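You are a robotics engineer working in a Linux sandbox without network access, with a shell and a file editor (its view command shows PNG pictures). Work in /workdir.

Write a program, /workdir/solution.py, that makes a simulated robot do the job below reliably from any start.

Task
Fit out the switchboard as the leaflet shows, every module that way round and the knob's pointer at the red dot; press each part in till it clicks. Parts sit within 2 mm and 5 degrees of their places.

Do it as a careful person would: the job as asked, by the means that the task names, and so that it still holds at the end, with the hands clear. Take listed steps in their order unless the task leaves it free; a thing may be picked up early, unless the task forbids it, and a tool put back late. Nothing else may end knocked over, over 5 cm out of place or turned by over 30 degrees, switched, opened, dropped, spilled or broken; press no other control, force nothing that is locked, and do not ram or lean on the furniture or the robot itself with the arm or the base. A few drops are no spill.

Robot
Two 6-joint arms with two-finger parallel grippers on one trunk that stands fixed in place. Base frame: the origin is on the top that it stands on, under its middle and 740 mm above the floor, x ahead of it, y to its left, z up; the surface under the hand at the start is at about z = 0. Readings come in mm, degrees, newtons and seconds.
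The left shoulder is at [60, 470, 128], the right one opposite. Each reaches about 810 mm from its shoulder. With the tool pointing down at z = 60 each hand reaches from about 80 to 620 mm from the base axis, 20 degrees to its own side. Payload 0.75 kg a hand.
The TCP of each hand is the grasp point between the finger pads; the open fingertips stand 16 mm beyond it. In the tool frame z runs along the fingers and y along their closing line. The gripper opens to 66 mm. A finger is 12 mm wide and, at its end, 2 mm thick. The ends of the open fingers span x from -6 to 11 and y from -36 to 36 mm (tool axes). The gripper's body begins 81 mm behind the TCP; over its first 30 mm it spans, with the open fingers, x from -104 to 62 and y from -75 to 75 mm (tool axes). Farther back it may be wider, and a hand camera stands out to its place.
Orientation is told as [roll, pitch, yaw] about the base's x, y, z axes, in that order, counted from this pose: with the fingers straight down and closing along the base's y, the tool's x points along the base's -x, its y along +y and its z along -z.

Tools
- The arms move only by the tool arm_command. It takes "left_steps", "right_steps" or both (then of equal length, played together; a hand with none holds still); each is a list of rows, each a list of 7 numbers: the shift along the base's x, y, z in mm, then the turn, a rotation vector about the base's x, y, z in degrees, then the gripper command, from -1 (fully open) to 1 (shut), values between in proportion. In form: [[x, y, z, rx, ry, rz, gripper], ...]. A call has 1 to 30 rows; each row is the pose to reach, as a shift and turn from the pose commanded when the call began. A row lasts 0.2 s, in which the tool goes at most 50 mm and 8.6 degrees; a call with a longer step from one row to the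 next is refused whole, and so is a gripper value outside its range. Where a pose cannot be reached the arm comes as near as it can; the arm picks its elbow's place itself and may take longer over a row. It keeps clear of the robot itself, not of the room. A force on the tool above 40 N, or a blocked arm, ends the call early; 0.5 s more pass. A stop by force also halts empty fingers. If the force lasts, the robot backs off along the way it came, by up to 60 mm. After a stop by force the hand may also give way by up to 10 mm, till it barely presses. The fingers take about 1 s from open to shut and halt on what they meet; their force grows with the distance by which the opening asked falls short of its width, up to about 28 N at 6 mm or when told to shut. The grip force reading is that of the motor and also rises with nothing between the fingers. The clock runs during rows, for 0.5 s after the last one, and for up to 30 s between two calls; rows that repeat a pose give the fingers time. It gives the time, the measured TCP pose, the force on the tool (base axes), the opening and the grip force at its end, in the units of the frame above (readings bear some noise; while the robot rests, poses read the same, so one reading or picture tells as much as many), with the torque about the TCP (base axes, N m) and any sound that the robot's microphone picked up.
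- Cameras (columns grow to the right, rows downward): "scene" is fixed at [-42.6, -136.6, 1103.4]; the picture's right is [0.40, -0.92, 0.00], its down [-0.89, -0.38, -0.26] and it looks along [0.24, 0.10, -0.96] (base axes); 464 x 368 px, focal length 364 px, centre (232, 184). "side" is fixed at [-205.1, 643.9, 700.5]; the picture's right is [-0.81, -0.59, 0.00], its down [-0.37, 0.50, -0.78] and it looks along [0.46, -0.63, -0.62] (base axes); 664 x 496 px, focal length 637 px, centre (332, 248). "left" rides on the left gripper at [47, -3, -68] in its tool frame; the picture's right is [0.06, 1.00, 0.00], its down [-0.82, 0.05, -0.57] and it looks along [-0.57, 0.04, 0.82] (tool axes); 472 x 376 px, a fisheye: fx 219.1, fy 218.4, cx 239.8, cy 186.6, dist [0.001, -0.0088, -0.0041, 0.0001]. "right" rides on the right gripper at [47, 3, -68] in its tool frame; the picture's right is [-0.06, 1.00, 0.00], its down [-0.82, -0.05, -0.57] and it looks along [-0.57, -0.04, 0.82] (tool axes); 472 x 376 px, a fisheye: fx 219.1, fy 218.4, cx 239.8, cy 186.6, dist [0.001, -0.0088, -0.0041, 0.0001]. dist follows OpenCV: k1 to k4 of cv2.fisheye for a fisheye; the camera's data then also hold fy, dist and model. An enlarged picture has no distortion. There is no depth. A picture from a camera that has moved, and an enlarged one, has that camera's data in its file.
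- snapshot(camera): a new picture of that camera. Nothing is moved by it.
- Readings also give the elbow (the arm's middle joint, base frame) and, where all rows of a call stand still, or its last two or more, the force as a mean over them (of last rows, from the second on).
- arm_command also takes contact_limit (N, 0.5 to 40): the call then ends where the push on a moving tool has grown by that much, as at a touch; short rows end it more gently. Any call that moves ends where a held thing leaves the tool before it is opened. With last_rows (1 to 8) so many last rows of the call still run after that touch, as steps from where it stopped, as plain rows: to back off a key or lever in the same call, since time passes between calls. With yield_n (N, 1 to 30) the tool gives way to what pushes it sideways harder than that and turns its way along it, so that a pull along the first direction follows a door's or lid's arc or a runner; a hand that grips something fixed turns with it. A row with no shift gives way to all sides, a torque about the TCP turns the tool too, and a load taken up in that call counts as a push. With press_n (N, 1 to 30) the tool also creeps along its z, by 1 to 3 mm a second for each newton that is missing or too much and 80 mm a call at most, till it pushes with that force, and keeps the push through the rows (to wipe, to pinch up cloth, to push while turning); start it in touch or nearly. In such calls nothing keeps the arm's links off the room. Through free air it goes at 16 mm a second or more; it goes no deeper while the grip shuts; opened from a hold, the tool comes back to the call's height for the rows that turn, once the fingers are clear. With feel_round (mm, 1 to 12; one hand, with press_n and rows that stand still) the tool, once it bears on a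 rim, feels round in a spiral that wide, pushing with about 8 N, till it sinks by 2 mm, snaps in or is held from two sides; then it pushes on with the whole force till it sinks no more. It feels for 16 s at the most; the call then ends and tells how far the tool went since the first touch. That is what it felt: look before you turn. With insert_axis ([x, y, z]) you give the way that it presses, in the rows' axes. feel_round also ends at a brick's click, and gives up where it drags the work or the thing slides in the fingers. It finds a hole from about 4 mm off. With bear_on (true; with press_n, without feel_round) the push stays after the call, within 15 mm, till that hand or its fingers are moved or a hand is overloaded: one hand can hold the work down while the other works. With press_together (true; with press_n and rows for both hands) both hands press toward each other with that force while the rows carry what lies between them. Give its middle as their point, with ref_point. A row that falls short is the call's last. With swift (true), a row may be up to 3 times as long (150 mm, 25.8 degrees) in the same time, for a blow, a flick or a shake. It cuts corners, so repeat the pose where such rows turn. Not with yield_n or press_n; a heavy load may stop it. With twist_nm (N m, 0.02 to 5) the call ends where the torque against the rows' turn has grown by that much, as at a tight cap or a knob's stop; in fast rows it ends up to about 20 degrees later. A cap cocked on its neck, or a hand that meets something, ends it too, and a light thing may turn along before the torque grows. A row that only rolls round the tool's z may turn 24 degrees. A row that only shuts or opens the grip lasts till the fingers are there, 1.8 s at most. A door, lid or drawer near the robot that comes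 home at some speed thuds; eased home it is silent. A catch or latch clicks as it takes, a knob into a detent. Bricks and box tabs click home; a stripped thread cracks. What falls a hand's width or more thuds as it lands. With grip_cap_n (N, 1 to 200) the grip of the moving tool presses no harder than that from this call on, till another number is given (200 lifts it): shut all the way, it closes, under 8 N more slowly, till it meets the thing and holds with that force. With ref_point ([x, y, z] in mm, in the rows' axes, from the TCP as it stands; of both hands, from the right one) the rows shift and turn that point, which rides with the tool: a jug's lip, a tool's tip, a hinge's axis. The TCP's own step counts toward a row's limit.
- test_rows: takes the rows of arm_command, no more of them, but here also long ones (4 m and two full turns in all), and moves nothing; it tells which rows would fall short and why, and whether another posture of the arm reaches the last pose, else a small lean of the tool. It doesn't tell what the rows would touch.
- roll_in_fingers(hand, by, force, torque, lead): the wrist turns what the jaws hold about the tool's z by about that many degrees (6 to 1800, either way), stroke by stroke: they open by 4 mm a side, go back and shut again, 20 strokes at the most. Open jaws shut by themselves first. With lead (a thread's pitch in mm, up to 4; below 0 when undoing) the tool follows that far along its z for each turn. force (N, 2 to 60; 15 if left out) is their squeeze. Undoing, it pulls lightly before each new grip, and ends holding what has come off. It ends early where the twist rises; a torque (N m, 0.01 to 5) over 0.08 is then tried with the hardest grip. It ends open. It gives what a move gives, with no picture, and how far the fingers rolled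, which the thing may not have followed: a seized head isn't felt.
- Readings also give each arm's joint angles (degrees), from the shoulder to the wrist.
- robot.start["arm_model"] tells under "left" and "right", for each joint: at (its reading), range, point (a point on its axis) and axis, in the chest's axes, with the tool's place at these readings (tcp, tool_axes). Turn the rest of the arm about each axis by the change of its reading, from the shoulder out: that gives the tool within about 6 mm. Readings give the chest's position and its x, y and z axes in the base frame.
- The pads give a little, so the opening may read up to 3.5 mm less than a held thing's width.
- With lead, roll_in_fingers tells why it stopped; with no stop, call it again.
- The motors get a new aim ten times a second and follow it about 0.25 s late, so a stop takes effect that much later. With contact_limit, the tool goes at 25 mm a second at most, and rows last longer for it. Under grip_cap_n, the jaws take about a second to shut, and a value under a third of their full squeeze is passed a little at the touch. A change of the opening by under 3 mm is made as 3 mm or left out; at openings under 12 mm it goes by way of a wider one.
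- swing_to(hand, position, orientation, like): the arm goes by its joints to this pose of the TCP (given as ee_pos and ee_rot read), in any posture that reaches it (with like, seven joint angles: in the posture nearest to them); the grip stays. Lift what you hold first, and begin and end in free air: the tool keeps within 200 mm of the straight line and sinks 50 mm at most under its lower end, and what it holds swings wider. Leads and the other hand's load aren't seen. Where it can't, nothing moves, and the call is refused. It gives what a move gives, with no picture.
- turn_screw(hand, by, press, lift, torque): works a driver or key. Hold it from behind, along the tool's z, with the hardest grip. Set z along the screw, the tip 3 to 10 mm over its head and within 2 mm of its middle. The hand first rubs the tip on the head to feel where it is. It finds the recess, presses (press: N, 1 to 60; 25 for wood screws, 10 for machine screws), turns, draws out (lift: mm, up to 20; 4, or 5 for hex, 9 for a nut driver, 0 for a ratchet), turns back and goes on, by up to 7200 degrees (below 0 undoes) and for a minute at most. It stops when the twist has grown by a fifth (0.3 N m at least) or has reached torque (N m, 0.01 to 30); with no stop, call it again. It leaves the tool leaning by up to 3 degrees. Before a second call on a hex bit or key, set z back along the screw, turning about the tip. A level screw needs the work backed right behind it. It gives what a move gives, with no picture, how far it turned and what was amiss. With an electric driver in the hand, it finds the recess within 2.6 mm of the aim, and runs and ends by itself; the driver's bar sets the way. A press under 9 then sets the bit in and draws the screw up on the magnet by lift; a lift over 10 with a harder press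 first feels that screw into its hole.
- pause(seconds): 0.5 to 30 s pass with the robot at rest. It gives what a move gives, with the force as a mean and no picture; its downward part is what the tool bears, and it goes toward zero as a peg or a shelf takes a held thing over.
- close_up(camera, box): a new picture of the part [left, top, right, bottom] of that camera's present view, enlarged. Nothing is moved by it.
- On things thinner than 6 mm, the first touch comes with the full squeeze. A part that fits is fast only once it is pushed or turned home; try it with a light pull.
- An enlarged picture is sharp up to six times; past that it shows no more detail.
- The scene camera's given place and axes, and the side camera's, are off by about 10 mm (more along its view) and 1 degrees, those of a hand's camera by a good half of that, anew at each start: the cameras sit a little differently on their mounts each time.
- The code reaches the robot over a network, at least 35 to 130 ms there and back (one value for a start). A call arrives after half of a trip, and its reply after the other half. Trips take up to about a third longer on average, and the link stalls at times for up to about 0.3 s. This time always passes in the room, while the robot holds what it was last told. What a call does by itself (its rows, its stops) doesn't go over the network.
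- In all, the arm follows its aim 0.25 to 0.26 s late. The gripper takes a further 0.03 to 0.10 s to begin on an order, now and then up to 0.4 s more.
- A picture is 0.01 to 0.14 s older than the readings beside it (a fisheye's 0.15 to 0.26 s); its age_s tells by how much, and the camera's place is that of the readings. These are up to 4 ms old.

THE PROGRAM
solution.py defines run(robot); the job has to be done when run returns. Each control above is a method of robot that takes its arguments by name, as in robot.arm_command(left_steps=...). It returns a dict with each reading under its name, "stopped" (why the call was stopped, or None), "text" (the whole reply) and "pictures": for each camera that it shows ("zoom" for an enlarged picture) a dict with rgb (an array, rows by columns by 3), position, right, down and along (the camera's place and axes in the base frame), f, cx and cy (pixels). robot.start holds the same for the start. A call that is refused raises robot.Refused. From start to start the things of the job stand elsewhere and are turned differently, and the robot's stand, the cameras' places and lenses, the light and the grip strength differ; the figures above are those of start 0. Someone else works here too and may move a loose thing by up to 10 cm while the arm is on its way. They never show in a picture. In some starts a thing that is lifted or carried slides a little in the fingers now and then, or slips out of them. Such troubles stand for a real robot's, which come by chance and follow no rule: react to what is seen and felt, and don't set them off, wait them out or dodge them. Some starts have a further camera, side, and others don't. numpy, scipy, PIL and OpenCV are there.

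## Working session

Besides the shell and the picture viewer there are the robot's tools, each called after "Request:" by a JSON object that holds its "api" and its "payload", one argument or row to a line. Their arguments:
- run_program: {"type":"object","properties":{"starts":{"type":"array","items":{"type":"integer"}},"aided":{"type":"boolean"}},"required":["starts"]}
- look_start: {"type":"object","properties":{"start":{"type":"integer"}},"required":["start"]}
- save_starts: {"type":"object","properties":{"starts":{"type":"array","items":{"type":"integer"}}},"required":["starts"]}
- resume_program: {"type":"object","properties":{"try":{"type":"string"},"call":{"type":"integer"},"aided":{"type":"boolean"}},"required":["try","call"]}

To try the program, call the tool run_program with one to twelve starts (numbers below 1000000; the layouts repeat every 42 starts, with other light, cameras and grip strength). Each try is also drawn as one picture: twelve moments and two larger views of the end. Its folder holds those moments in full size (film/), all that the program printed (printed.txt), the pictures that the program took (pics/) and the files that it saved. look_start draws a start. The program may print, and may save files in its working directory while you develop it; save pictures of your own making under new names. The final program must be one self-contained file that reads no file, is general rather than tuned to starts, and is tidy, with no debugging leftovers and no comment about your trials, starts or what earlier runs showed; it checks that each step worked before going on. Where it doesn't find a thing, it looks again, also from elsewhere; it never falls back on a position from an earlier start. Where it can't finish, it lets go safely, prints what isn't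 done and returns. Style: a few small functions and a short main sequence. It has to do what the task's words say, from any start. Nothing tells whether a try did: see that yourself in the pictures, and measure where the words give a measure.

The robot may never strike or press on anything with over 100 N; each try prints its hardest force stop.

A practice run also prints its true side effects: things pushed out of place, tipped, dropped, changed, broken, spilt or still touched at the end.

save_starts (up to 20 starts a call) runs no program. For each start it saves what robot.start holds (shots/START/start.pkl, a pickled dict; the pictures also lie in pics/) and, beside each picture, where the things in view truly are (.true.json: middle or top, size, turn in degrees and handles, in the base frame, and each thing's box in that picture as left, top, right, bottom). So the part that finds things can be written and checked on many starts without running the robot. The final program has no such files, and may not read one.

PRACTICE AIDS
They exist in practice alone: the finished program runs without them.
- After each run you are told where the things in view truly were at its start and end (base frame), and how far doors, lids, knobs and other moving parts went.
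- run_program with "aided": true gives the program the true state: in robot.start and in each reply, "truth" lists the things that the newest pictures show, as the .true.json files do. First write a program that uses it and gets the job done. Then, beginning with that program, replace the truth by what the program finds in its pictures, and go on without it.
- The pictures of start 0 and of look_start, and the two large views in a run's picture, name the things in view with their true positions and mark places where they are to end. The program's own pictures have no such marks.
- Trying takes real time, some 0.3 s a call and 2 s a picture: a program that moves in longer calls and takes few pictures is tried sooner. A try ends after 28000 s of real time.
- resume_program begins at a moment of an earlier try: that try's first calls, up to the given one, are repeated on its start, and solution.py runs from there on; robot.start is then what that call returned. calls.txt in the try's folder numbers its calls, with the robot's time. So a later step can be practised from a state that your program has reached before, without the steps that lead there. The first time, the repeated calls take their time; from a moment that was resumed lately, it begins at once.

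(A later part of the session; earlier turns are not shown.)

Request:
{"api": "run_program", "payload": {
  "starts": [42,43,45,46,48,51,60,44,49,50,52,53],
  "aided": true
}}

```text
start 42: the program ran to its end; ended at 1393 s after 1143 calls; force stops 0; side effects: none; picture: runs/018_start42/film.png
truly, at the start (base frame, mm): switch box middle [201.0, -34.0, 20.0], turned -85.0 degrees; light switch module middle [118.0, -209.0, 15.0], turned -59.0 degrees; light switch module middle [351.0, 18.0, 15.0], turned -84.0 degrees; light switch module middle [134.0, 293.0, 10.0], turned 96.0 degrees; bell push module middle [242.0, -316.0, 10.0], turned -103.0 degrees; light switch module middle [-60.0, 76.0, 10.0], turned -67.0 degrees; light switch module middle [158.0, -288.0, 10.0], turned 132.0 degrees; fan regulator module middle [253.0, 279.0, 20.0], turned 45.0 degrees; fuse module middle [-49.0, -135.0, 15.0], turned -58.0 degrees; power switch module middle [239.0, 169.0, 10.0], turned 12.0 degrees; socket module middle [235.0, -227.0, 15.0], turned -85.0 degrees; power switch module middle [168.0, -383.0, 15.0], turned -72.0 degrees; socket module middle [165.0, 138.0, 15.0], turned -94.0 degrees; regulator knob middle [60.0, -323.0, 9.0], turned -46.0 degrees; cover frame middle [380.0, 260.0, 9.0], turned -81.0 degrees; cover frame middle [367.0, -331.0, 12.0], turned -104.0 degrees
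truly, at the end (base frame, mm): switch box middle [201.0, -34.0, 20.0], turned -85.0 degrees; light switch module middle [233.0, -43.0, 35.0], turned -86.0 degrees; light switch module middle [230.0, 2.0, 35.0], turned -85.0 degrees; light switch module middle [226.0, 47.0, 35.0], turned -85.0 degrees; bell push module middle [232.0, -20.0, 35.0], turned -85.0 degrees; light switch module middle [228.0, 25.0, 35.0], turned -85.0 degrees; light switch module middle [235.0, -65.0, 35.0], turned -85.0 degrees; fan regulator module middle [238.0, -99.0, 40.0], turned -85.0 degrees; fuse module middle [141.0, 29.0, 35.0], turned -85.0 degrees; power switch module middle [144.0, -5.0, 35.0], turned -85.0 degrees; socket module middle [152.0, -106.0, 35.0], turned -85.0 degrees; power switch module middle [150.0, -72.0, 35.0], turned -86.0 degrees; socket module middle [147.0, -38.0, 35.0], turned -85.0 degrees; regulator knob middle [238.0, -99.0, 58.0], turned -81.0 degrees; cover frame middle [380.0, 260.0, 9.0], turned -81.0 degrees; cover frame middle [367.0, -331.0, 12.0], turned -104.0 degrees
Not done: frame, frame
real 2187 cpu 343 fitted 13 misses 27

start 43: the program ran to its end; ended at 1807 s after 1345 calls; force stops 0; side effects: none; picture: runs/018_start43/film.png
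truly, at the start (base frame, mm): switch box middle [291.0, -135.0, 20.0], turned -83.0 degrees; light switch module middle [172.0, -379.0, 10.0], turned -128.0 degrees; light switch module middle [476.0, -47.0, 10.0], turned -105.0 degrees; light switch module middle [77.0, 114.0, 10.0], turned 59.0 degrees; bell push module middle [306.0, -456.0, 10.0], turned -147.0 degrees; light switch module middle [86.0, -78.0, 10.0], turned 82.0 degrees; light switch module middle [254.0, -369.0, 10.0], turned 152.0 degrees; fan regulator module middle [337.0, 171.0, 20.0], turned -93.0 degrees; fuse module middle [51.0, -278.0, 15.0], turned 39.0 degrees; power switch module middle [310.0, 46.0, 10.0], turned 19.0 degrees; socket module middle [349.0, -334.0, 15.0], turned -90.0 degrees; power switch module middle [192.0, -496.0, 10.0], turned 156.0 degrees; socket module middle [208.0, 60.0, 15.0], turned 78.0 degrees; regulator knob middle [343.0, -519.0, 9.0], turned -16.0 degrees; cover frame middle [442.0, 141.0, 12.0], turned -87.0 degrees; cover frame middle [515.0, -448.0, 8.0], turned -118.0 degrees
truly, at the end (base frame, mm): switch box middle [291.0, -135.0, 20.0], turned -83.0 degrees; light switch module middle [327.0, -165.0, 35.0], turned -83.0 degrees; light switch module middle [316.0, -75.0, 35.0], turned -83.0 degrees; light switch module middle [313.0, -53.0, 35.0], turned -83.0 degrees; bell push module middle [321.0, -120.0, 35.0], turned -83.0 degrees; light switch module middle [318.0, -98.0, 35.0], turned -83.0 degrees; light switch module middle [324.0, -142.0, 36.0], turned -83.0 degrees; fan regulator module middle [331.0, -198.0, 40.0], turned -83.0 degrees; fuse module middle [229.0, -75.0, 35.0], turned -83.0 degrees; power switch module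 middle [234.0, -108.0, 35.0], turned -83.0 degrees; socket module middle [246.0, -209.0, 35.0], turned -83.0 degrees; power switch module middle [242.0, -175.0, 35.0], turned -83.0 degrees; socket module middle [238.0, -142.0, 35.0], turned -83.0 degrees; regulator knob middle [331.0, -198.0, 58.0], turned -89.0 degrees; cover frame middle [442.0, 141.0, 12.0], turned -87.0 degrees; cover frame middle [515.0, -448.0, 8.0], turned -118.0 degrees
Not sure that it is home: knob
Not done: frame, frame
real 2757 cpu 459 fitted 13 misses 26

start 45: the program ran to its end; ended at 1352 s after 1168 calls; force stops 0; side effects: none; picture: runs/018_start45/film.png
truly, at the start (base frame, mm): switch box middle [374.0, -63.0, 20.0], turned -4.0 degrees; light switch module middle [122.0, -161.0, 10.0], turned 85.0 degrees; light switch module middle [375.0, 95.0, 10.0], turned 64.0 degrees; light switch module middle [74.0, 234.0, 10.0], turned -122.0 degrees; bell push module middle [343.0, -331.0, 15.0], turned -91.0 degrees; light switch module middle [90.0, 13.0, 10.0], turned -72.0 degrees; light switch module middle [159.0, -227.0, 10.0], turned -119.0 degrees; fan regulator module middle [344.0, 197.0, 20.0], turned 32.0 degrees; fuse module middle [72.0, -272.0, 15.0], turned -10.0 degrees; power switch module middle [190.0, 213.0, 10.0], turned 160.0 degrees; socket module middle [305.0, -227.0, 15.0], turned -90.0 degrees; power switch module middle [191.0, -381.0, 10.0], turned -159.0 degrees; socket module middle [210.0, 125.0, 15.0], turned 107.0 degrees; regulator knob middle [321.0, -420.0, 9.0], turned 79.0 degrees; cover frame middle [492.0, 265.0, 9.0], turned -87.0 degrees; cover frame middle [440.0, -324.0, 12.0], turned -103.0 degrees
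truly, at the end (base frame, mm): switch box middle [374.0, -63.0, 20.0], turned -5.0 degrees; light switch module middle [388.0, -32.0, 35.0], turned -5.0 degrees; light switch module middle [320.0, -26.0, 35.0], turned -4.0 degrees; light switch module middle [298.0, -24.0, 35.0], turned -4.0 degrees; bell push module middle [365.0, -30.0, 35.0], turned -4.0 degrees; light switch module middle [343.0, -28.0, 35.0], turned -4.0 degrees; light switch module middle [410.0, -33.0, 35.0], turned -5.0 degrees; fan regulator module middle [444.0, -36.0, 40.0], turned -5.0 degrees; fuse module middle [302.0, -111.0, 35.0], turned -5.0 degrees; power switch module middle [336.0, -114.0, 35.0], turned -4.0 degrees; socket module middle [437.0, -122.0, 35.0], turned -4.0 degrees; power switch module middle [403.0, -119.0, 35.0], turned -4.0 degrees; socket module middle [370.0, -117.0, 35.0], turned -5.0 degrees; regulator knob middle [444.0, -36.0, 58.0], turned -5.0 degrees; cover frame middle [376.0, -31.0, 44.0], turned 176.0 degrees; cover frame middle [370.0, -117.0, 44.0], turned 176.0 degrees
real 1899 cpu 174 fitted 15 misses 0

start 46: the program ran to its end; ended at 1668 s after 1204 calls; force stops 0; side effects: none; picture: runs/018_start46/film.png
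truly, at the start (base frame, mm): switch box middle [352.0, -57.0, 20.0], turned 26.0 degrees; light switch module middle [233.0, -249.0, 10.0], turned 4.0 degrees; light switch module middle [294.0, 140.0, 10.0], turned 65.0 degrees; light switch module middle [101.0, 267.0, 10.0], turned -63.0 degrees; bell push module middle [322.0, -320.0, 10.0], turned 95.0 degrees; light switch module middle [83.0, 97.0, 10.0], turned -108.0 degrees; light switch module middle [290.0, -418.0, 10.0], turned -143.0 degrees; fan regulator module middle [349.0, 268.0, 20.0], turned -101.0 degrees; fuse module middle [43.0, -110.0, 15.0], turned -7.0 degrees; power switch module middle [369.0, 188.0, 10.0], turned 120.0 degrees; socket module middle [356.0, -259.0, 15.0], turned -96.0 degrees; power switch module middle [75.0, -268.0, 10.0], turned -27.0 degrees; socket module middle [161.0, 138.0, 15.0], turned 180.0 degrees; regulator knob middle [245.0, -310.0, 9.0], turned -28.0 degrees; cover frame middle [443.0, 255.0, 12.0], turned -91.0 degrees; cover frame middle [442.0, -325.0, 12.0], turned -98.0 degrees
truly, at the end (base frame, mm): switch box middle [352.0, -57.0, 20.0], turned 27.0 degrees; light switch module middle [288.0, -54.0, 35.0], turned 27.0 degrees; light switch module middle [348.0, -24.0, 35.0], turned 27.0 degrees; light switch module middle [368.0, -14.0, 35.0], turned 27.0 degrees; bell push module middle [328.0, -34.0, 35.0], turned 26.0 degrees; light switch module middle [308.0, -44.0, 35.0], turned 26.0 degrees; light switch module middle [267.0, -64.0, 35.0], turned 26.0 degrees; fan regulator module middle [398.0, 1.0, 40.0], turned 27.0 degrees; fuse module middle [316.0, -136.0, 35.0], turned 27.0 degrees; power switch module middle [407.0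, -91.0, 35.0], turned 27.0 degrees; socket module middle [376.0, -106.0, 35.0], turned 27.0 degrees; power switch module middle [346.0, -121.0, 35.0], turned 27.0 degrees; socket module middle [437.0, -75.0, 35.0], turned 27.0 degrees; regulator knob middle [398.0, 1.0, 58.0], turned 27.0 degrees; cover frame middle [338.0, -29.0, 44.0], turned -153.0 degrees; cover frame middle [442.0, -325.0, 12.0], turned -98.0 degrees
Not done: frame
real 2571 cpu 384 fitted 14 misses 26

start 48: the program ran to its end; ended at 1285 s after 1013 calls; force stops 0; side effects: none; picture: runs/018_start48/film.png
truly, at the start (base frame, mm): switch box middle [367.0, -9.0, 20.0], turned 86.0 degrees; light switch module middle [220.0, -127.0, 15.0], turned -120.0 degrees; light switch module middle [330.0, 179.0, 10.0], turned 9.0 degrees; light switch module middle [49.0, 227.0, 10.0], turned 89.0 degrees; bell push module middle [348.0, -351.0, 10.0], turned -42.0 degrees; light switch module middle [168.0, 207.0, 10.0], turned -119.0 degrees; light switch module middle [180.0, -216.0, 10.0], turned 33.0 degrees; fan regulator module middle [217.0, 100.0, 20.0], turned -105.0 degrees; fuse module middle [26.0, -156.0, 15.0], turned 39.0 degrees; power switch module middle [284.0, 306.0, 10.0], turned -75.0 degrees; socket module middle [365.0, -278.0, 15.0], turned -112.0 degrees; power switch module middle [19.0, -299.0, 10.0], turned -152.0 degrees; socket module middle [257.0, 181.0, 15.0], turned 35.0 degrees; regulator knob middle [287.0, -414.0, 9.0], turned 54.0 degrees; cover frame middle [455.0, 256.0, 11.0], turned -88.0 degrees; cover frame middle [444.0, -348.0, 12.0], turned -89.0 degrees
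truly, at the end (base frame, mm): switch box middle [368.0, -9.0, 20.0], turned 86.0 degrees; light switch module middle [332.0, -62.0, 35.0], turned 85.0 degrees; light switch module middle [333.0, -40.0, 35.0], turned 85.0 degrees; light switch module middle [339.0, 27.0, 35.0], turned 86.0 degrees; bell push module middle [335.0, -18.0, 35.0], turned 85.0 degrees; light switch module middle [337.0, 5.0, 35.0], turned 86.0 degrees; light switch module middle [330.0, -85.0, 35.0], turned 86.0 degrees; fan regulator module middle [341.0, 61.0, 40.0], turned 86.0 degrees; fuse module middle [417.0, -80.0, 35.0], turned 86.0 degrees; power switch module middle [425.0, 21.0, 35.0], turned 86.0 degrees; socket module middle [422.0, -13.0, 35.0], turned 86.0 degrees; power switch module middle [419.0, -46.0, 35.0], turned 86.0 degrees; socket module middle [427.0, 55.0, 35.0], turned 86.0 degrees; regulator knob middle [341.0, 61.0, 58.0], turned 88.0 degrees; cover frame middle [336.0, -6.0, 44.0], turned -94.0 degrees; cover frame middle [422.0, -13.0, 44.0], turned -94.0 degrees
real 1853 cpu 200 fitted 15 misses 1

start 51: the program ran to its end; ended at 1190 s after 1042 calls; force stops 3, the hardest at 41 N; side effects: none; picture: runs/018_start51/film.png
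truly, at the start (base frame, mm): switch box middle [329.0, -12.0, 20.0], turned -101.0 degrees; light switch module middle [110.0, -140.0, 15.0], turned -76.0 degrees; light switch module middle [299.0, 167.0, 15.0], turned -86.0 degrees; light switch module middle [118.0, 150.0, 10.0], turned 54.0 degrees; bell push module middle [243.0, -327.0, 15.0], turned -81.0 degrees; light switch module middle [1.0, 129.0, 10.0], turned -4.0 degrees; light switch module middle [244.0, -228.0, 15.0], turned -118.0 degrees; fan regulator module middle [233.0, 305.0, 20.0], turned -64.0 degrees; fuse module middle [-22.0, -122.0, 15.0], turned 2.0 degrees; power switch module middle [93.0, 331.0, 10.0], turned 30.0 degrees; socket module middle [313.0, -207.0, 15.0], turned -71.0 degrees; power switch module middle [153.0, -337.0, 10.0], turned -36.0 degrees; socket module middle [220.0, 182.0, 15.0], turned 4.0 degrees; regulator knob middle [250.0, -379.0, 9.0], turned -96.0 degrees; cover frame middle [391.0, 294.0, 12.0], turned -86.0 degrees; cover frame middle [417.0, -290.0, 8.0], turned -102.0 degrees
truly, at the end (base frame, mm): switch box middle [329.0, -12.0, 20.0], turned -101.0 degrees; light switch module middle [359.0, -29.0, 35.0], turned -101.0 degrees; light switch module middle [376.0, 60.0, 35.0], turned -101.0 degrees; light switch module middle [371.0, 37.0, 35.0], turned -101.0 degrees; bell push module middle [363.0, -7.0, 35.0], turned -101.0 degrees; light switch module middle [367.0, 15.0, 35.0], turned -101.0 degrees; light switch module middle [355.0, -51.0, 35.0], turned -101.0 degrees; fan regulator module middle [348.0, -84.0, 40.0], turned -101.0 degrees; fuse module middle [289.0, 65.0, 35.0], turned -101.0 degrees; power switch module middle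 [283.0, 31.0, 35.0], turned -101.0 degrees; socket module middle [264.0, -68.0, 35.0], turned -101.0 degrees; power switch module middle [270.0, -35.0, 36.0], turned -101.0 degrees; socket module middle [276.0, -2.0, 35.0], turned -101.0 degrees; regulator knob middle [348.0, -84.0, 58.0], turned -104.0 degrees; cover frame middle [277.0, -2.0, 44.0], turned 79.0 degrees; cover frame middle [361.0, -18.0, 44.0], turned 79.0 degrees
Not sure that it is home: frame
real 1704 cpu 151 fitted 15 misses 1

start 60: the program ran to its end; ended at 2000 s after 1546 calls; force stops 0; side effects: none; picture: runs/018_start60/film.png
truly, at the start (base frame, mm): switch box middle [305.0, -51.0, 20.0], turned -90.0 degrees; light switch module middle [211.0, -238.0, 10.0], turned -47.0 degrees; light switch module middle [453.0, 30.0, 10.0], turned 4.0 degrees; light switch module middle [209.0, 339.0, 10.0], turned -146.0 degrees; bell push module middle [351.0, -362.0, 10.0], turned 137.0 degrees; light switch module middle [183.0, 155.0, 10.0], turned 76.0 degrees; light switch module middle [271.0, -360.0, 10.0], turned -63.0 degrees; fan regulator module middle [352.0, 215.0, 20.0], turned 104.0 degrees; fuse module middle [48.0, -156.0, 15.0], turned -136.0 degrees; power switch module middle [280.0, 273.0, 10.0], turned 85.0 degrees; socket module middle [338.0, -235.0, 15.0], turned 127.0 degrees; power switch module middle [179.0, -412.0, 10.0], turned -84.0 degrees; socket module middle [113.0, 44.0, 15.0], turned 103.0 degrees; regulator knob middle [286.0, -436.0, 9.0], turned -35.0 degrees; cover frame middle [439.0, 221.0, 12.0], turned -90.0 degrees; cover frame middle [440.0, -340.0, 12.0], turned -90.0 degrees
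truly, at the end (base frame, mm): switch box middle [304.0, -51.0, 20.0], turned -90.0 degrees; light switch module middle [336.0, -17.0, 36.0], turned -90.0 degrees; light switch module middle [336.0, -84.0, 35.0], turned -90.0 degrees; light switch module middle [336.0, 28.0, 35.0], turned -90.0 degrees; bell push module middle [336.0, -39.0, 35.0], turned -90.0 degrees; light switch module middle [337.0, 6.0, 35.0], turned -90.0 degrees; light switch module middle [336.0, -62.0, 36.0], turned -90.0 degrees; fan regulator module middle [337.0, -118.0, 40.0], turned -90.0 degrees; fuse module middle [250.0, 16.0, 35.0], turned -90.0 degrees; power switch module middle [251.0, -17.0, 35.0], turned -89.0 degrees; socket module middle [251.0, -119.0, 35.0], turned -90.0 degrees; power switch module middle [251.0, -85.0, 35.0], turned -90.0 degrees; socket module middle [250.0, -51.0, 35.0], turned -90.0 degrees; regulator knob middle [337.0, -118.0, 58.0], turned -96.0 degrees; cover frame middle [439.0, 221.0, 12.0], turned -90.0 degrees; cover frame middle [440.0, -340.0, 12.0], turned -90.0 degrees
Not sure that it is home: knob
Not done: frame, frame
real 3127 cpu 633 fitted 13 misses 32

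start 44: the program ran to its end; ended at 1789 s after 1387 calls; force stops 2, the hardest at 47 N; side effects: none; picture: runs/018_start44/film.png
truly, at the start (base frame, mm): switch box middle [335.0, 14.0, 20.0], turned -91.0 degrees; light switch module middle [282.0, -194.0, 10.0], turned -77.0 degrees; light switch module middle [398.0, 191.0, 10.0], turned 95.0 degrees; light switch module middle [198.0, 383.0, 10.0], turned -131.0 degrees; bell push module middle [346.0, -284.0, 10.0], turned -86.0 degrees; light switch module middle [236.0, 202.0, 10.0], turned -137.0 degrees; light switch module middle [233.0, -280.0, 10.0], turned 66.0 degrees; fan regulator module middle [290.0, 304.0, 20.0], turned 174.0 degrees; fuse module middle [170.0, -10.0, 15.0], turned -110.0 degrees; power switch module middle [359.0, 415.0, 10.0], turned -128.0 degrees; socket module middle [362.0, -156.0, 15.0], turned 178.0 degrees; power switch module middle [100.0, -87.0, 10.0], turned -50.0 degrees; socket module middle [320.0, 237.0, 15.0], turned 12.0 degrees; regulator knob middle [173.0, -390.0, 9.0], turned 28.0 degrees; cover frame middle [442.0, 347.0, 12.0], turned -95.0 degrees; cover frame middle [440.0, -240.0, 12.0], turned -90.0 degrees
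truly, at the end (base frame, mm): switch box middle [334.0, 13.0, 20.0], turned -91.0 degrees; light switch module middle [367.0, 46.0, 35.0], turned -91.0 degrees; light switch module middle [368.0, 69.0, 35.0], turned -91.0 degrees; light switch module middle [366.0, -21.0, 35.0], turned -91.0 degrees; bell push module middle [367.0, 24.0, 35.0], turned -91.0 degrees; light switch module middle [368.0, 91.0, 35.0], turned -91.0 degrees; light switch module middle [367.0, 1.0, 35.0], turned -91.0 degrees; fan regulator module middle [366.0, -55.0, 40.0], turned -91.0 degrees; fuse module middle [281.0, 81.0, 35.0], turned -91.0 degrees; power switch module middle [281.0, 48.0, 35.0], turned -91.0 degrees; socket module middle [280.0, -54.0, 35.0], turned -91.0 degrees; power switch module middle [280.0, -20.0, 35.0], turned -91.0 degrees; socket module middle [280.0, 14.0, 35.0], turned -91.0 degrees; regulator knob middle [366.0, -55.0, 58.0], turned -90.0 degrees; cover frame middle [281.0, 13.0, 44.0], turned 89.0 degrees; cover frame middle [440.0, -240.0, 12.0], turned -90.0 degrees
Not sure that it is home: frame
Not done: frame
real 2743 cpu 428 fitted 14 misses 27

start 49: the program ran to its end; ended at 1359 s after 1198 calls; force stops 1, the hardest at 41 N; side effects: none; picture: runs/018_start49/film.png
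truly, at the start (base frame, mm): switch box middle [331.0, 50.0, 20.0], turned -90.0 degrees; light switch module middle [170.0, -73.0, 10.0], turned -41.0 degrees; light switch module middle [350.0, 254.0, 15.0], turned -61.0 degrees; light switch module middle [29.0, 206.0, 10.0], turned 24.0 degrees; bell push module middle [277.0, -202.0, 10.0], turned 12.0 degrees; light switch module middle [139.0, 98.0, 10.0], turned 14.0 degrees; light switch module middle [244.0, -268.0, 10.0], turned 94.0 degrees; fan regulator module middle [266.0, 316.0, 20.0], turned 176.0 degrees; fuse module middle [89.0, -90.0, 15.0], turned 47.0 degrees; power switch module middle [291.0, 372.0, 10.0], turned -88.0 degrees; socket module middle [339.0, -128.0, 15.0], turned 71.0 degrees; power switch module middle [169.0, -302.0, 10.0], turned -65.0 degrees; socket module middle [228.0, 231.0, 15.0], turned -73.0 degrees; regulator knob middle [346.0, -375.0, 9.0], turned 84.0 degrees; cover frame middle [446.0, 331.0, 12.0], turned -92.0 degrees; cover frame middle [445.0, -230.0, 12.0], turned -97.0 degrees
truly, at the end (base frame, mm): switch box middle [331.0, 49.0, 20.0], turned -90.0 degrees; light switch module middle [364.0, 38.0, 35.0], turned -90.0 degrees; light switch module middle [363.0, 128.0, 35.0], turned -89.0 degrees; light switch module middle [363.0, 106.0, 35.0], turned -90.0 degrees; bell push module middle [363.0, 61.0, 35.0], turned -90.0 degrees; light switch module middle [363.0, 83.0, 35.0], turned -90.0 degrees; light switch module middle [363.0, 16.0, 35.0], turned -90.0 degrees; fan regulator module middle [364.0, -18.0, 40.0], turned -90.0 degrees; fuse module middle [277.0, 117.0, 35.0], turned -90.0 degrees; power switch module middle [277.0,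 83.0, 35.0], turned -90.0 degrees; socket module middle [278.0, -18.0, 35.0], turned -90.0 degrees; power switch module middle [278.0, 16.0, 35.0], turned -90.0 degrees; socket module middle [277.0, 49.0, 35.0], turned -90.0 degrees; regulator knob middle [364.0, -18.0, 58.0], turned -88.0 degrees; cover frame middle [277.0, 50.0, 44.0], turned 90.0 degrees; cover frame middle [363.0, 50.0, 44.0], turned 90.0 degrees
Not sure that it is home: frame
real 1966 cpu 153 fitted 15 misses 0

start 50: the program ran to its end; ended at 1587 s after 1257 calls; force stops 0; side effects: none; picture: runs/018_start50/film.png
truly, at the start (base frame, mm): switch box middle [231.0, 0.0, 20.0], turned -90.0 degrees; light switch module middle [156.0, -164.0, 10.0], turned -176.0 degrees; light switch module middle [230.0, 170.0, 10.0], turned -119.0 degrees; light switch module middle [92.0, 242.0, 10.0], turned -133.0 degrees; bell push module middle [237.0, -297.0, 15.0], turned -87.0 degrees; light switch module middle [82.0, 162.0, 10.0], turned 174.0 degrees; light switch module middle [140.0, -259.0, 10.0], turned 160.0 degrees; fan regulator module middle [261.0, 323.0, 20.0], turned 177.0 degrees; fuse module middle [70.0, -126.0, 15.0], turned -5.0 degrees; power switch module middle [153.0, 317.0, 10.0], turned 140.0 degrees; socket module middle [262.0, -228.0, 15.0], turned 103.0 degrees; power switch module middle [-54.0, -207.0, 10.0], turned 45.0 degrees; socket module middle [88.0, 51.0, 15.0], turned -162.0 degrees; regulator knob middle [159.0, -348.0, 9.0], turned -135.0 degrees; cover frame middle [387.0, 259.0, 8.0], turned -101.0 degrees; cover frame middle [352.0, -298.0, 12.0], turned -88.0 degrees
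truly, at the end (base frame, mm): switch box middle [231.0, 0.0, 20.0], turned -90.0 degrees; light switch module middle [263.0, -11.0, 35.0], turned -90.0 degrees; light switch module middle [263.0, 56.0, 35.0], turned -90.0 degrees; light switch module middle [263.0, 79.0, 35.0], turned -90.0 degrees; bell push module middle [263.0, 11.0, 35.0], turned -90.0 degrees; light switch module middle [263.0, 34.0, 35.0], turned -90.0 degrees; light switch module middle [263.0, -34.0, 35.0], turned -90.0 degrees; fan regulator module middle [263.0, -68.0, 40.0], turned -90.0 degrees; fuse module middle [177.0, 67.0, 35.0], turned -90.0 degrees; power switch module middle [177.0, 34.0, 35.0], turned -90.0 degrees; socket module middle [177.0, -68.0, 35.0], turned -90.0 degrees; power switch module middle [177.0, -34.0, 35.0], turned -90.0 degrees; socket module middle [177.0, 0.0, 35.0], turned -90.0 degrees; regulator knob middle [263.0, -68.0, 58.0], turned -91.0 degrees; cover frame middle [387.0, 259.0, 8.0], turned -101.0 degrees; cover frame middle [352.0, -298.0, 12.0], turned -88.0 degrees
Not done: frame, frame
real 2498 cpu 377 fitted 13 misses 28

start 52: the program ran to its end; ended at 1805 s after 1411 calls; force stops 0; side effects: none; picture: runs/018_start52/film.png
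truly, at the start (base frame, mm): switch box middle [293.0, -14.0, 20.0], turned 86.0 degrees; light switch module middle [142.0, -160.0, 10.0], turned 124.0 degrees; light switch module middle [140.0, 45.0, 10.0], turned -81.0 degrees; light switch module middle [31.0, 312.0, 10.0], turned -127.0 degrees; bell push module middle [212.0, -316.0, 10.0], turned 81.0 degrees; light switch module middle [10.0, 100.0, 10.0], turned -126.0 degrees; light switch module middle [278.0, -285.0, 10.0], turned -166.0 degrees; fan regulator module middle [229.0, 255.0, 20.0], turned -99.0 degrees; fuse module middle [9.0, -240.0, 15.0], turned 43.0 degrees; power switch module middle [157.0, 329.0, 15.0], turned -130.0 degrees; socket module middle [260.0, -199.0, 15.0], turned -76.0 degrees; power switch module middle [156.0, -238.0, 10.0], turned -139.0 degrees; socket module middle [111.0, 163.0, 15.0], turned 62.0 degrees; regulator knob middle [164.0, -364.0, 9.0], turned -3.0 degrees; cover frame middle [360.0, 313.0, 11.0], turned -95.0 degrees; cover frame middle [356.0, -303.0, 8.0], turned -92.0 degrees
truly, at the end (base frame, mm): switch box middle [293.0, -14.0, 20.0], turned 86.0 degrees; light switch module middle [258.0, -68.0, 35.0], turned 87.0 degrees; light switch module middle [259.0, -46.0, 35.0], turned 87.0 degrees; light switch module middle [264.0, 22.0, 35.0], turned 86.0 degrees; bell push module middle [261.0, -23.0, 35.0], turned 87.0 degrees; light switch module middle [262.0, -1.0, 35.0], turned 86.0 degrees; light switch module middle [256.0, -91.0, 35.0], turned 86.0 degrees; fan regulator module middle [266.0, 55.0, 40.0], turned 86.0 degrees; fuse module middle [343.0, -85.0, 35.0], turned 86.0 degrees; power switch module middle [349.0,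 16.0, 35.0], turned 86.0 degrees; socket module middle [347.0, -18.0, 35.0], turned 86.0 degrees; power switch module middle [345.0, -51.0, 35.0], turned 87.0 degrees; socket module middle [351.0, 50.0, 35.0], turned 86.0 degrees; regulator knob middle [266.0, 55.0, 58.0], turned 87.0 degrees; cover frame middle [261.0, -12.0, 44.0], turned -94.0 degrees; cover frame middle [356.0, -303.0, 8.0], turned -92.0 degrees
Not done: frame
real 2897 cpu 538 fitted 14 misses 31

start 53: the program ran to its end; ended at 1610 s after 1345 calls; force stops 0; side effects: none; picture: runs/018_start53/film.png
truly, at the start (base frame, mm): switch box middle [195.0, 24.0, 20.0], turned -175.0 degrees; light switch module middle [142.0, -166.0, 10.0], turned -128.0 degrees; light switch module middle [223.0, 212.0, 10.0], turned -3.0 degrees; light switch module middle [5.0, 322.0, 10.0], turned -35.0 degrees; bell push module middle [103.0, -234.0, 15.0], turned -96.0 degrees; light switch module middle [-22.0, 132.0, 10.0], turned 135.0 degrees; light switch module middle [201.0, -223.0, 15.0], turned -90.0 degrees; fan regulator module middle [181.0, 324.0, 20.0], turned -86.0 degrees; fuse module middle [-41.0, -165.0, 15.0], turned -108.0 degrees; power switch module middle [106.0, 300.0, 15.0], turned -76.0 degrees; socket module middle [233.0, -130.0, 15.0], turned -13.0 degrees; power switch module middle [-53.0, -226.0, 15.0], turned -87.0 degrees; socket module middle [101.0, 215.0, 15.0], turned -87.0 degrees; regulator knob middle [172.0, -307.0, 9.0], turned -47.0 degrees; cover frame middle [289.0, 278.0, 12.0], turned -87.0 degrees; cover frame middle [305.0, -295.0, 12.0], turned -81.0 degrees
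truly, at the end (base frame, mm): switch box middle [195.0, 24.0, 20.0], turned -175.0 degrees; light switch module middle [186.0, -9.0, 35.0], turned -175.0 degrees; light switch module middle [254.0, -2.0, 35.0], turned -175.0 degrees; light switch module middle [276.0, -1.0, 35.0], turned -175.0 degrees; bell push module middle [209.0, -6.0, 35.0], turned -175.0 degrees; light switch module middle [231.0, -5.0, 35.0], turned -175.0 degrees; light switch module middle [164.0, -10.0, 35.0], turned -175.0 degrees; fan regulator module middle [130.0, -14.0, 40.0], turned -175.0 degrees; fuse module middle [257.0, 84.0, 35.0], turned -175.0 degrees; power switch module middle [223.0, 81.0, 35.0], turned -175.0 degrees; socket module middle [122.0, 72.0, 35.0], turned -175.0 degrees; power switch module middle [156.0, 75.0, 35.0], turned -175.0 degrees; socket module middle [190.0, 78.0, 35.0], turned -175.0 degrees; regulator knob middle [130.0, -14.0, 58.0], turned -173.0 degrees; cover frame middle [289.0, 278.0, 12.0], turned -87.0 degrees; cover frame middle [305.0, -295.0, 12.0], turned -81.0 degrees
Not done: frame, frame
real 2789 cpu 519 fitted 13 misses 26
```

```bash
cd /workdir; cat > miss.py <<'EOF'
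import sys,glob,re,collections
for f in sorted(glob.glob(f'runs/{sys.argv[1]}_*/notes.txt')):
    out=[]; cur='set'; todo=0
    for l in open(f):
        m=re.match(r'\s*(\d+) (MISS|FITTED)(.*)',l)
        if m and m[2]=='MISS': out.append((todo,m[3].strip()[:34],int(m[1])))
        elif m: todo+=1
        elif 'Traceback' in l: out.append((todo,'TRACEBACK',0))
    c=collections.OrderedDict()
    for t,w,n in out: c.setdefault((t,w),[]).append(n)
    print(f.split('/')[1][9:],'; '.join(f'#{t} {w} @{n[0]}'+(f' x{len(n)}' if len(n)>1 else '') for (t,w),n in c.items()))
EOF
python3 miss.py 018; grep -n "FITTED knob" -A22 runs/018_start42/notes.txt | cut -c1-150
```

```text
42 #10 stopped on the way @679; #10 it has slid in the fingers @702; #13 no way to bring it @868 x25
43 #1 the hand does not get down to it @255; #13 no way to bring it @1100 x25
44 #2 it is not where it was @263; #4 stopped on the way @411; #14 no way to bring it @1137 x25
45 
46 #13 stopped on the way @911; #14 no way to bring it @971 x25
48 #0 no way to take it @146
49 
50 #3 it is not where it was @415; #7 it is not where it was @623; #9 stopped on the way @761; #13 no way to bring it @986 x25
51 #2 it is not where it was @265
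52 #1 it is not where it was @203; #7 it is not where it was @667; #12 the hand met something on the way  @955 x3; #12 stopped on the way @989; #14 no way to bring it @1120 x25
53 #7 it is not where it was @673; #13 no way to bring it @1030 x25
60 #0 it is not where it was @121; #2 the hand does not get down to it @278 x2; #4 the hand does not get down to it @525; #5 it is not where it was @664; #10 it has slid in the fingers @1042 x2; #13 no way to bring it @1262 x25
558: 863 FITTED knob 1 996.50
559- 868   inspect frame 0.82 [-2.89  0.16 -3.1  -1.64  4.06 -0.24]
560- 868 MISS no way to bring it
561- 872 box [190.06 -34.    39.26] -85.53 0.97
562- 874   frame 856 [383.09 261.27   5.43] 0.79
563- 875   frame 1274 [ 365.38 -330.36    4.26] 0.97
564- 876   lump scene [ 126 -675] fuse [ 131. -688.   15.] 180 -110 0.54
565- 877   on box frame [ 332. -157.   48.] 0 0.00
566- 880   inspect frame 0.80 [-0.09  0.13  0.47 -0.68 -0.01  0.07]
567- 880   beside frame frame 0.85 [-3.07  0.29 -3.72 -1.6   4.27 -0.04]
568- 880 MISS no way to bring it
569- 884 box [190.06 -34.    39.29] -85.53 0.97
570- 886   frame 762 [383.24 261.29   5.2 ] 0.80
571- 887   frame 439 [ 366.14 -330.56    6.32] 0.97
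572- 888   on box frame [  69. -169.   48.] 1 0.00
573- 891   inspect frame 0.93 [-0.34 -0.84 -1.7   0.17  1.74  0.14]
574- 891   beside frame frame 0.95 [-3.66 -0.54 -1.78 -1.49  5.52 -0.01]
575- 891 MISS no way to bring it
576- 896 box [190.06 -34.    39.29] -85.52 0.96
577- 898   frame 841 [383.18 261.3    5.23] 0.85
578- 899   frame 440 [ 366.13 -330.54    6.38] 0.96
579- 900   on box frame [ 331. -156.   48.] 1 0.00
580- 903   inspect frame 0.92 [-3.58 -0.53 -1.13 -1.62  5.6  -0.09]
```

```bash
cd /workdir; cat > ctx.sh <<'EOF'
#!/bin/bash
# ctx.sh run start from to
awk -v a=$3 -v b=$4 '$1>=a && $1<=b' runs/$1_start$2/notes.txt | cut -c1-${5:-135} | sed 's/  */ /g'
EOF
chmod +x ctx.sh; grep -c " frame [0-9]" runs/018_start*/notes.txt | tr '\n' ' '; awk '$1<868' runs/018_start42/notes.txt | grep " frame [0-9]"; grep -H STOP runs/018_start*/notes.txt | sed 's/runs.018_start//; s/notes.txt://; s/  */ /g' | cut -c1-150; echo; ./ctx.sh 018 43 246 255; ./ctx.sh 018 60 268 278;  ./ctx.sh 018 60 285 300; ./ctx.sh 018 60 515 525
```

```text
runs/018_start42/notes.txt:96 runs/018_start43/notes.txt:78 runs/018_start44/notes.txt:97 runs/018_start45/notes.txt:8 runs/018_start46/notes.txt:61 runs/018_start48/notes.txt:8 runs/018_start49/notes.txt:8 runs/018_start50/notes.txt:111 runs/018_start51/notes.txt:7 runs/018_start52/notes.txt:97 runs/018_start53/notes.txt:96 runs/018_start60/notes.txt:83  101   frame 2429 [381.22 260.72   6.32] 0.95
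 102   frame 2045 [ 365.66 -330.6     3.6 ] 0.98
 141   beside frame frame 0.98 [-1.75 -0.16 -1.22 -0.52  0.39  0.12]
 319   frame 1020 [383.   261.18   5.44] 0.85
 320   frame 495 [ 781.11 -625.64    6.05] 0.11
 323   beside frame frame 0.86 [ 1.05  0.83  6.05 -0.72 -0.32 -0.09]
 432   beside frame frame 0.94 [-2.53 -1.29 -1.96 -1.17  4.09  0.16]
 686   frame 902 [382.97 261.22   5.42] 0.85
 687   frame 1392 [ 365.48 -330.46    4.06] 0.97
 710   frame 513 [ 779.6  -625.67    5.89] 0.10
 737   beside frame frame 0.74 [ 1.5  -0.79  4.69 -1.89 -0.44 -0.27]
42/ 679 STOP right [ 172.82 -379.97 98.71] None 36.00
44/ 411 STOP left [200.33 398.58 73.93] None 59.00
44/1094 STOP left [279.87 -52.13 64.64] stopped in row 3 (left hand): the force on the tool passed its limit at 43 N (the readings are from after the 
44/1129 STOP left [279.16 18.14 64.34] stopped in row 3 (left hand): the force on the tool passed its limit at 47 N (the readings are from after the s
46/ 911 STOP left [402.54 49.84 111.1 ] stopped in row 8 (left hand): the held thing left the tool; the commanded pose is now the measured one 0.00
49/1131 STOP left [277.68 44.53 63.67] stopped in row 4 (left hand): the force on the tool passed its limit at 41 N (the readings are from after the s
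50/ 761 STOP left [ 41.81 319.74 97.33] None 58.80
51/ 966 STOP left [263.38 -67.88 64.47] stopped in row 2 (left hand): the force on the tool passed its limit at 40 N (the readings are from after the 
51/ 983 STOP left [290.29 69.47 64.8 ] stopped in row 4 (left hand): the force on the tool passed its limit at 41 N (the readings are from after the s
51/1002 STOP left [276.84 0.54 64.67] stopped in row 3 (left hand): the force on the tool passed its limit at 41 N (the readings are from after the st
52/ 955 STOP right [ 171.38 -359.79 34.51] None 39.90
52/ 978 STOP right [ 170.93 -360.34 26.64] None 39.90
52/ 989 STOP right [ 169.83 -360.79 70.15] None 39.90
52/1012 STOP right [ 171.56 -362.68 37.41] None 39.90

 246 box 0.99 [-0.06 0.29 1.18 -0.17 -0.07 -0.01]
 247 seated 0.96 [-0.13 -0.26 -0.31 -0.05 -0.2 0.57]
 247 FITTED light 1 275.80
 247 route light right cost 2.10 11.80 lean 98.00 [ 415. -121.14 8.9 ]
 251 inspect light 0.95 [ 2.14 -0.58 0.6 -0.3 -0.34 0.1 ]
 251 route light right cost 1.60 11.80 lean 98.00 [ 415. -121.14 8.9 ]
 255 down [ 1.32 2.38 5.56 0.4 -0.48 0.08]
 255 MISS the hand does not get down to it
 268 box 0.96 [ 0.4 0.04 0.3 -0.19 0.13 0.06]
 269 seated 0.97 [-0.21 0.65 0.4 0.4 -0.72 0.08]
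 269 FITTED light 1 310.90
 269 route light left cost 2.20 13.30 lean 70.00 [361. 138. 8.9]
 273 inspect light 0.92 [-2.3 1.2 -1.27 -0.14 1.17 -0.25]
 273 route light left cost 1.20 13.30 lean 70.00 [361. 138. 8.9]
 277 down [-0.31 -2.15 1.11 -0.09 0.23 0.07]
 278 down [ 0.74 1.19 -4.58 0.12 0.16 0.01]
 278 MISS the hand does not get down to it
 285 on box light [438. 31. 51.] 82 0.18
 285 route light left cost 2.20 13.30 lean 70.00 [361. 138. 8.9]
 286 refused way left 0
 287 refused way left 1
 288 refused way left 3
 289 refused way left 4
 290 refused way left 5
 291 refused way left 6
 292 refused way left 7
 293 refused way left 8
 294 refused way left 9
 295 refused way left 12
 296 refused way left 13
 297 refused way left 14
 298 refused way left 15
 299 refused way left 16
 300 refused way left 17
 520 inspect light 0.94 [-0.75 0.88 -0.14 0.36 0.58 -0.32]
 520 route light left cost 1.20 13.00 lean 70.00 [158. -70.86 8.9 ]
 524 down [ 0.55 -0.66 1.87 0.1 0.13 0.21]
 525 down [-0.92 1.58 -4.62 0.42 -0.02 -0.02]
 525 MISS the hand does not get down to it
```

```bash
cd /workdir; for s in 42 43 60 51; do n=$(grep "FITTED knob" runs/018_start$s/notes.txt | awk '{print $1}'); echo "== $s"; ./ctx.sh 018 $s $((n-24)) $n | grep -v " box " | tail -13; done
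```

```text
== 42
 842 off [-2.05 0.98 29.1 0.05 0.22 -0.23] 2.33
 845 hold 0.87 [ 0.05 -0.17 -0.33 -0.07 0.22 -0.03]
 845 off [-0.78 0.59 21.69 -0.07 0.05 0.08] 0.99
 848 hold 0.89 [ 0.26 0.31 0.3 -0.13 0.18 -0.1 ]
 848 off [ 0.08 -0.31 16.53 -0.07 -0.37 0.07] 0.34
 849 in [ 0.53 -0.33 5.22 -0.09 0.16 0.09] [1.2, 3.6, 3.2] 6
 850 in [ 0.5 -0.04 0.8 -0.14 0.03 0.1 ] [0.6, -0.7, 8.1] 6
 856 press 4 [-0.81 0.07 5.9 ] [1.2, 0.9, 4.4] 0
 857 press 8 [ 0.02 -0.71 2.59] [2.9, 6.0, 1.5] 0
 858 press 12 [ 0.03 -0.39 1.09] [0.3, 1.1, 20.9] 0
 859 press 16 [-0.38 -1.19 0.37] [-2.4, -7.7, 19.8] 1
 863 seated 0.96 [0.08 0.37 0.03 1.03 0.32 4.08]
 863 FITTED knob 1 996.50
== 43
1074 off [-1.13 0.17 29.13 0.16 0.31 -0.05] 1.16
1077 hold 0.87 [-0.17 0.42 -0.96 0.03 0.1 0.09]
1077 off [ 1.33 2.4 20.79 -0.01 0.39 -0.16] 2.78
1080 hold 0.88 [ 0.36 -0.09 -0.03 -0.04 0.02 0.04]
1080 off [ 0.09 -0.27 17.62 -0.02 -0.31 -0.19] 0.34
1081 in [-0.38 0.08 5.15 -0.38 -0.1 -0.2 ] [1.5, 2.6, 4.1] 12
1082 in [-0.14 0.49 0.39 0.07 0.17 0.06] [2.9, 1.6, 10.9] 12
1088 press 4 [ 0.44 -1.48 5.76] [0.0, 1.1, 4.7] 0
1089 press 8 [ 0.71 -1.45 -0.13] [3.3, 2.8, 16.3] 0
1090 press 12 [ 0.13 -1.59 0.58] [4.7, 3.5, 11.4] 0
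1091 press 16 [-0.08 -1.89 -0.78] [-9.2, -10.3, 16.1] 1
1095 seated 1.00 [ 0.45 0.23 -0.38 -0.04 0.33 -6.35]
1095 FITTED knob 1 1358.70
== 60
1236 hold 0.90 [ 0.13 -0.07 0.17 0.08 0.1 0.15]
1236 off [ 0.46 1.43 15.51 0.01 0.35 -0.36] 1.59
1239 hold 0.92 [-0.17 0.55 -0.14 -0.03 0. 0.02]
1239 off [-0.9 -0.58 15.75 0.02 0.06 -0.18] 1.11
1242 hold 0.92 [-0.01 -0.22 0.15 -0.01 -0.08 -0.03]
1242 off [ 0.4 0.48 14.48 -0.07 0. 0.35] 0.71
1243 in [-0.46 0.37 4.18 0.23 0.01 -0.33] [1.3, 2.6, 3.3] 9
1244 in [ 0.2 0.08 0.63 -0.09 0.05 0.13] [2.6, 2.3, 11.6] 9
1250 press 4 [ 0.61 -1.17 5.3 ] [0.0, 1.8, 4.1] 0
1251 press 8 [ 1.61 -0.42 0.14] [4.5, 5.3, 17.2] 0
1252 press 12 [ 0.49 -1. -0.36] [-1.1, -0.6, 19.8] 1
1256 seated 1.00 [ 0.53 0.51 -0.7 -0.31 0.05 -6.1 ]
1256 FITTED knob 1 1468.20
== 51
 872 hold 0.84 [-0.27 -0.2 -0.24 -0.01 -0.01 -0.04]
 872 off [-0.02 -0.5 19.72 0.1 -0.1 0.07] 0.51
 875 hold 0.84 [-0.04 0.12 0.09 0.01 0.01 0.01]
 875 off [-0.09 0.47 17.82 0.15 0.01 -0.06] 0.50
 876 in [-0.47 0.59 5.5 0.2 0.14 -0.05] [1.0, 2.1, 3.9] 7
 877 in [-1.25 0.22 1.44 -0.04 0.33 -0.08] [3.4, 5.3, 13.6] 7
 883 press 4 [-0.28 -0.47 5.85] [0.6, 1.2, 3.7] 0
 884 press 8 [-0.53 -0.5 2.08] [4.8, 6.7, 4.4] 0
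 885 press 12 [-0.52 -0.36 1.83] [-1.0, -0.8, 17.2] 0
 886 press 16 [-0.72 -0.39 1.09] [-2.4, -4.2, 19.4] 1
 890 seated 1.00 [-0.34 -0.17 -0.64 -0.08 0.1 -2.83]
 890 FITTED knob 1 1013.90
 890 route frame left cost 1.00 0.10 lean 0.00 direct
```

```bash
cd /workdir; for s in 45 48 51 44 49 46 52; do echo "== $s"; n=$(grep "FITTED knob" runs/018_start$s/notes.txt | awk '{print $1}'); awk -v a=$n '$1>a' runs/018_start$s/notes.txt | grep -E " in |press|seated|FITTED" | tr -d '[],' | awk '{ if($2=="press") printf "%s(%.1f,%.0f%s) ",$3,$6,$9,($10>0?"!":""); else if($2=="in") printf "in(%.1f,%.0f) ",$5,$11; else if ($2=="seated") printf "SEAT[%s z%.1f r%.1f %.1f]\n",$3,$6,$7,$8; else print $2,$4 }' ; done | cut -c1-260; python3 - <<'EOF'
import re,glob,numpy as np
# snap force per kind
for f in sorted(glob.glob('/workdir/runs/018*/notes.txt')):
    out=[];last=[]
    for l in open(f):
        w=l.replace('[',' ').replace(']',' ').replace(',',' ').split()
        if w[1]=='press': last.append((int(w[2]),float(w[8])))
        if w[1]=='FITTED': out.append(f"{w[2][0]}{last[-1][0]}/{max(x[1] for x in last):.0f}"+('' if w[3]=='1' else '?'+w[3])); last=[]
    print(f[-12:-10],' '.join(out))
EOF
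```

```text
== 45
in(2.0,3) 4(2.4,4) 8(1.8,9) 12(1.9,6) 16(1.5,20) 20(0.6,25!) SEAT[1.00 z0.4 r0.2 -0.3]
FITTED 1
in(7.1,3) in(6.0,12) in(2.9,4) in(1.0,15) 4(4.5,3) 8(0.3,19!) SEAT[1.00 z0.4 r-0.2 -0.3]
FITTED 1
== 48
in(3.6,4) in(0.9,2) 4(7.4,4) 8(1.4,15) 12(0.4,21!) SEAT[0.99 z0.6 r0.1 0.6]
FITTED 1
in(3.0,3) in(1.4,10) 4(3.9,2) 8(3.0,15) 12(3.1,12) 16(2.9,14) 20(1.8,26!) SEAT[0.91 z0.4 r-0.5 -0.3]
FITTED 1
== 51
in(5.3,5) in(-0.1,5) 4(4.8,4) 8(-0.2,16) 12(-0.2,9) 16(-0.2,12) 20(-0.3,27) 24(-0.3,24) 28(-0.3,28) 32(-0.4,38) SEAT[0.99 z0.1 r0.1 -0.0]
4(5.0,1) 8(0.7,5) 12(0.6,10) 16(0.6,12) 20(0.4,22) 24(0.5,11) 28(0.4,29) 32(0.4,24) STOP 263.38
36(0.5,-3) SEAT[0.99 z0.1 r0.1 -0.1]
4(6.6,3) 8(0.9,16) 12(0.7,20) 16(0.6,21) 20(0.6,25) 24(0.6,27) 28(0.5,32) 32(0.5,29) 36(0.5,32) STOP 290.29
40(0.8,4) SEAT[0.94 z0.5 r-1.8 0.0]
4(3.5,4) 8(0.7,15) 12(0.7,12) 16(0.6,19) 20(0.6,23) 24(0.6,20) 28(0.5,35) 32(0.5,39) 36(0.5,31) 40(0.5,38) 44(0.5,35) STOP 276.84
48(0.7,4) SEAT[1.00 z0.1 r-0.0 -0.2]
FITTED 0
in(5.9,4) in(1.3,4) 4(5.0,3) 8(2.2,4) 12(0.8,16!) SEAT[1.00 z0.6 r0.3 0.3]
FITTED 1
== 44
in(3.4,4) in(0.7,13) 4(3.6,5) 8(-0.2,17) 12(-0.2,22) 16(-0.2,15) 20(-0.3,24) 24(-0.4,30) 28(0.6,27) 32(0.6,30) 36(0.5,37) SEAT[1.00 z0.1 r-0.3 -0.2]
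4(3.8,1) 8(1.1,-1) 12(0.6,12) 16(0.5,19) 20(0.5,16) 24(0.5,34) 28(0.5,22) 32(0.3,34) 36(0.3,33) STOP 279.87
40(0.6,4) SEAT[1.00 z-0.3 r-0.2 -0.6]
4(7.4,3) 8(0.3,5) 12(0.2,10) 16(-0.2,18) 20(-0.2,27) 24(-0.3,26) 28(-0.2,23) 32(-0.2,27) 36(-0.4,33) 40(-0.4,37) SEAT[1.00 z0.1 r-0.0 0.0]
4(3.7,4) 8(0.2,19) 12(0.3,13) 16(0.3,17) 20(0.1,18) 24(0.1,27) 28(0.1,32) 32(-0.0,35) 36(-0.1,37) 40(-0.0,32) STOP 279.16
44(0.3,3) SEAT[1.00 z0.2 r-0.1 -0.4]
FITTED 0
== 49
in(2.3,4) 4(6.3,4) 8(-0.5,13) 12(-0.7,10) 16(-0.7,8) 20(-0.6,18) 24(-0.6,27) 28(-0.6,28) 32(-0.6,31) 36(-0.5,37) SEAT[1.00 z0.4 r0.2 -0.1]
4(1.8,4) 8(-0.6,9) 12(-0.5,10) 16(-0.5,13) 20(-0.3,19) 24(-0.3,21) 28(-0.3,29) 32(-0.3,33) 36(-0.3,37) SEAT[1.00 z0.1 r-0.1 -0.2]
4(9.1,4) 8(4.3,3) 12(-0.1,12) 16(-0.0,9) 20(-0.0,22) 24(-0.0,22) 28(0.0,28) 32(-0.0,32) 36(-0.0,34) 40(0.0,33) 44(0.1,33) 48(0.1,37) SEAT[0.96 z0.1 r-0.3 0.4]
4(4.0,3) 8(-0.3,17) 12(-0.3,11) 16(-0.4,11) 20(-0.2,16) 24(-0.1,19) 28(-0.1,21) 32(-0.1,32) STOP 277.68
36(-0.3,3) SEAT[0.96 z0.6 r0.5 -0.1]
FITTED 0
in(5.8,6) in(4.0,13) in(4.0,16) 4(5.0,1) 8(2.9,12) 12(2.9,12) 16(2.8,17) 20(1.9,22!) SEAT[1.00 z0.4 r0.2 0.2]
FITTED 1
== 46
STOP 402.54
in(2.8,2) in(1.5,7) 4(9.6,0) 8(0.7,6) 12(0.6,8) 16(0.4,7) 20(0.4,8) 24(-0.5,14!) SEAT[0.97 z0.5 r-0.4 -0.2]
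FITTED 1
== 52
in(3.8,4) in(0.8,7) 4(6.9,2) 8(0.1,14) 12(0.3,12) 16(-0.2,16) 20(-0.6,18!) SEAT[1.00 z-0.2 r-0.1 0.1]
FITTED 1
42 l16/19 l16/18 l16/22 l16/22 l16/19 r16/13 b16/20 s20/26 s16/25 p24/23 p16/19 f24/27 k16/21
43 l16/16 l16/21 l16/16 l16/16 l16/15 r20/24 b16/22 s16/20 s16/16 p16/18 p16/19 f8/16 k16/16
44 l16/24 l16/20 l20/20 l16/18 l16/22 r24/27 b20/20 s20/19 s8/15 p16/21 p20/21 f24/20 k16/19 f44/37?0
45 l16/20 l20/18 l20/15 l20/17 l16/20 r12/16 b12/14 s8/17 s20/16 p16/18 p20/19 f20/25 k16/26 f20/25 f8/19
46 l20/23 l20/20 l16/20 l16/20 l16/16 r16/20 b16/20 s16/20 s24/23 p20/24 p12/12 f20/23 k16/22 f24/14
48 l12/16 l16/24 l16/16 l16/21 l16/22 r16/20 b16/21 s12/15 s24/28 p20/20 p12/17 f16/20 k20/30 f12/21 f20/26
49 l16/15 l16/21 l16/23 l20/23 l16/17 r24/23 b16/19 s24/24 s24/24 p16/15 p16/18 f24/25 k24/22 f36/37?0 f20/22
50 l16/17 l16/19 l12/15 l16/16 l12/14 r16/19 b16/17 s16/24 s28/33 p20/15 p12/15 f16/17 k16/14
51 l16/18 l20/18 l20/21 l24/25 l16/18 r16/24 b16/18 s28/23 s24/28 p16/16 p12/17 f20/22 k16/19 f48/39?0 f12/16
52 l20/20 l20/15 l12/15 l16/20 l28/26 r24/28 b16/20 s20/18 s24/27 p16/20 p16/23 f12/20 k16/19 f20/18
53 l16/20 l16/22 l20/18 l16/22 l20/20 r20/27 b16/19 s24/29 s24/26 p20/22 p20/17 f20/22 k16/24
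60 l20/22 l12/13 l16/17 l28/16 l16/18 r24/22 b12/15 s12/22 s16/23 p12/17 p12/17 f24/24 k12/20
```

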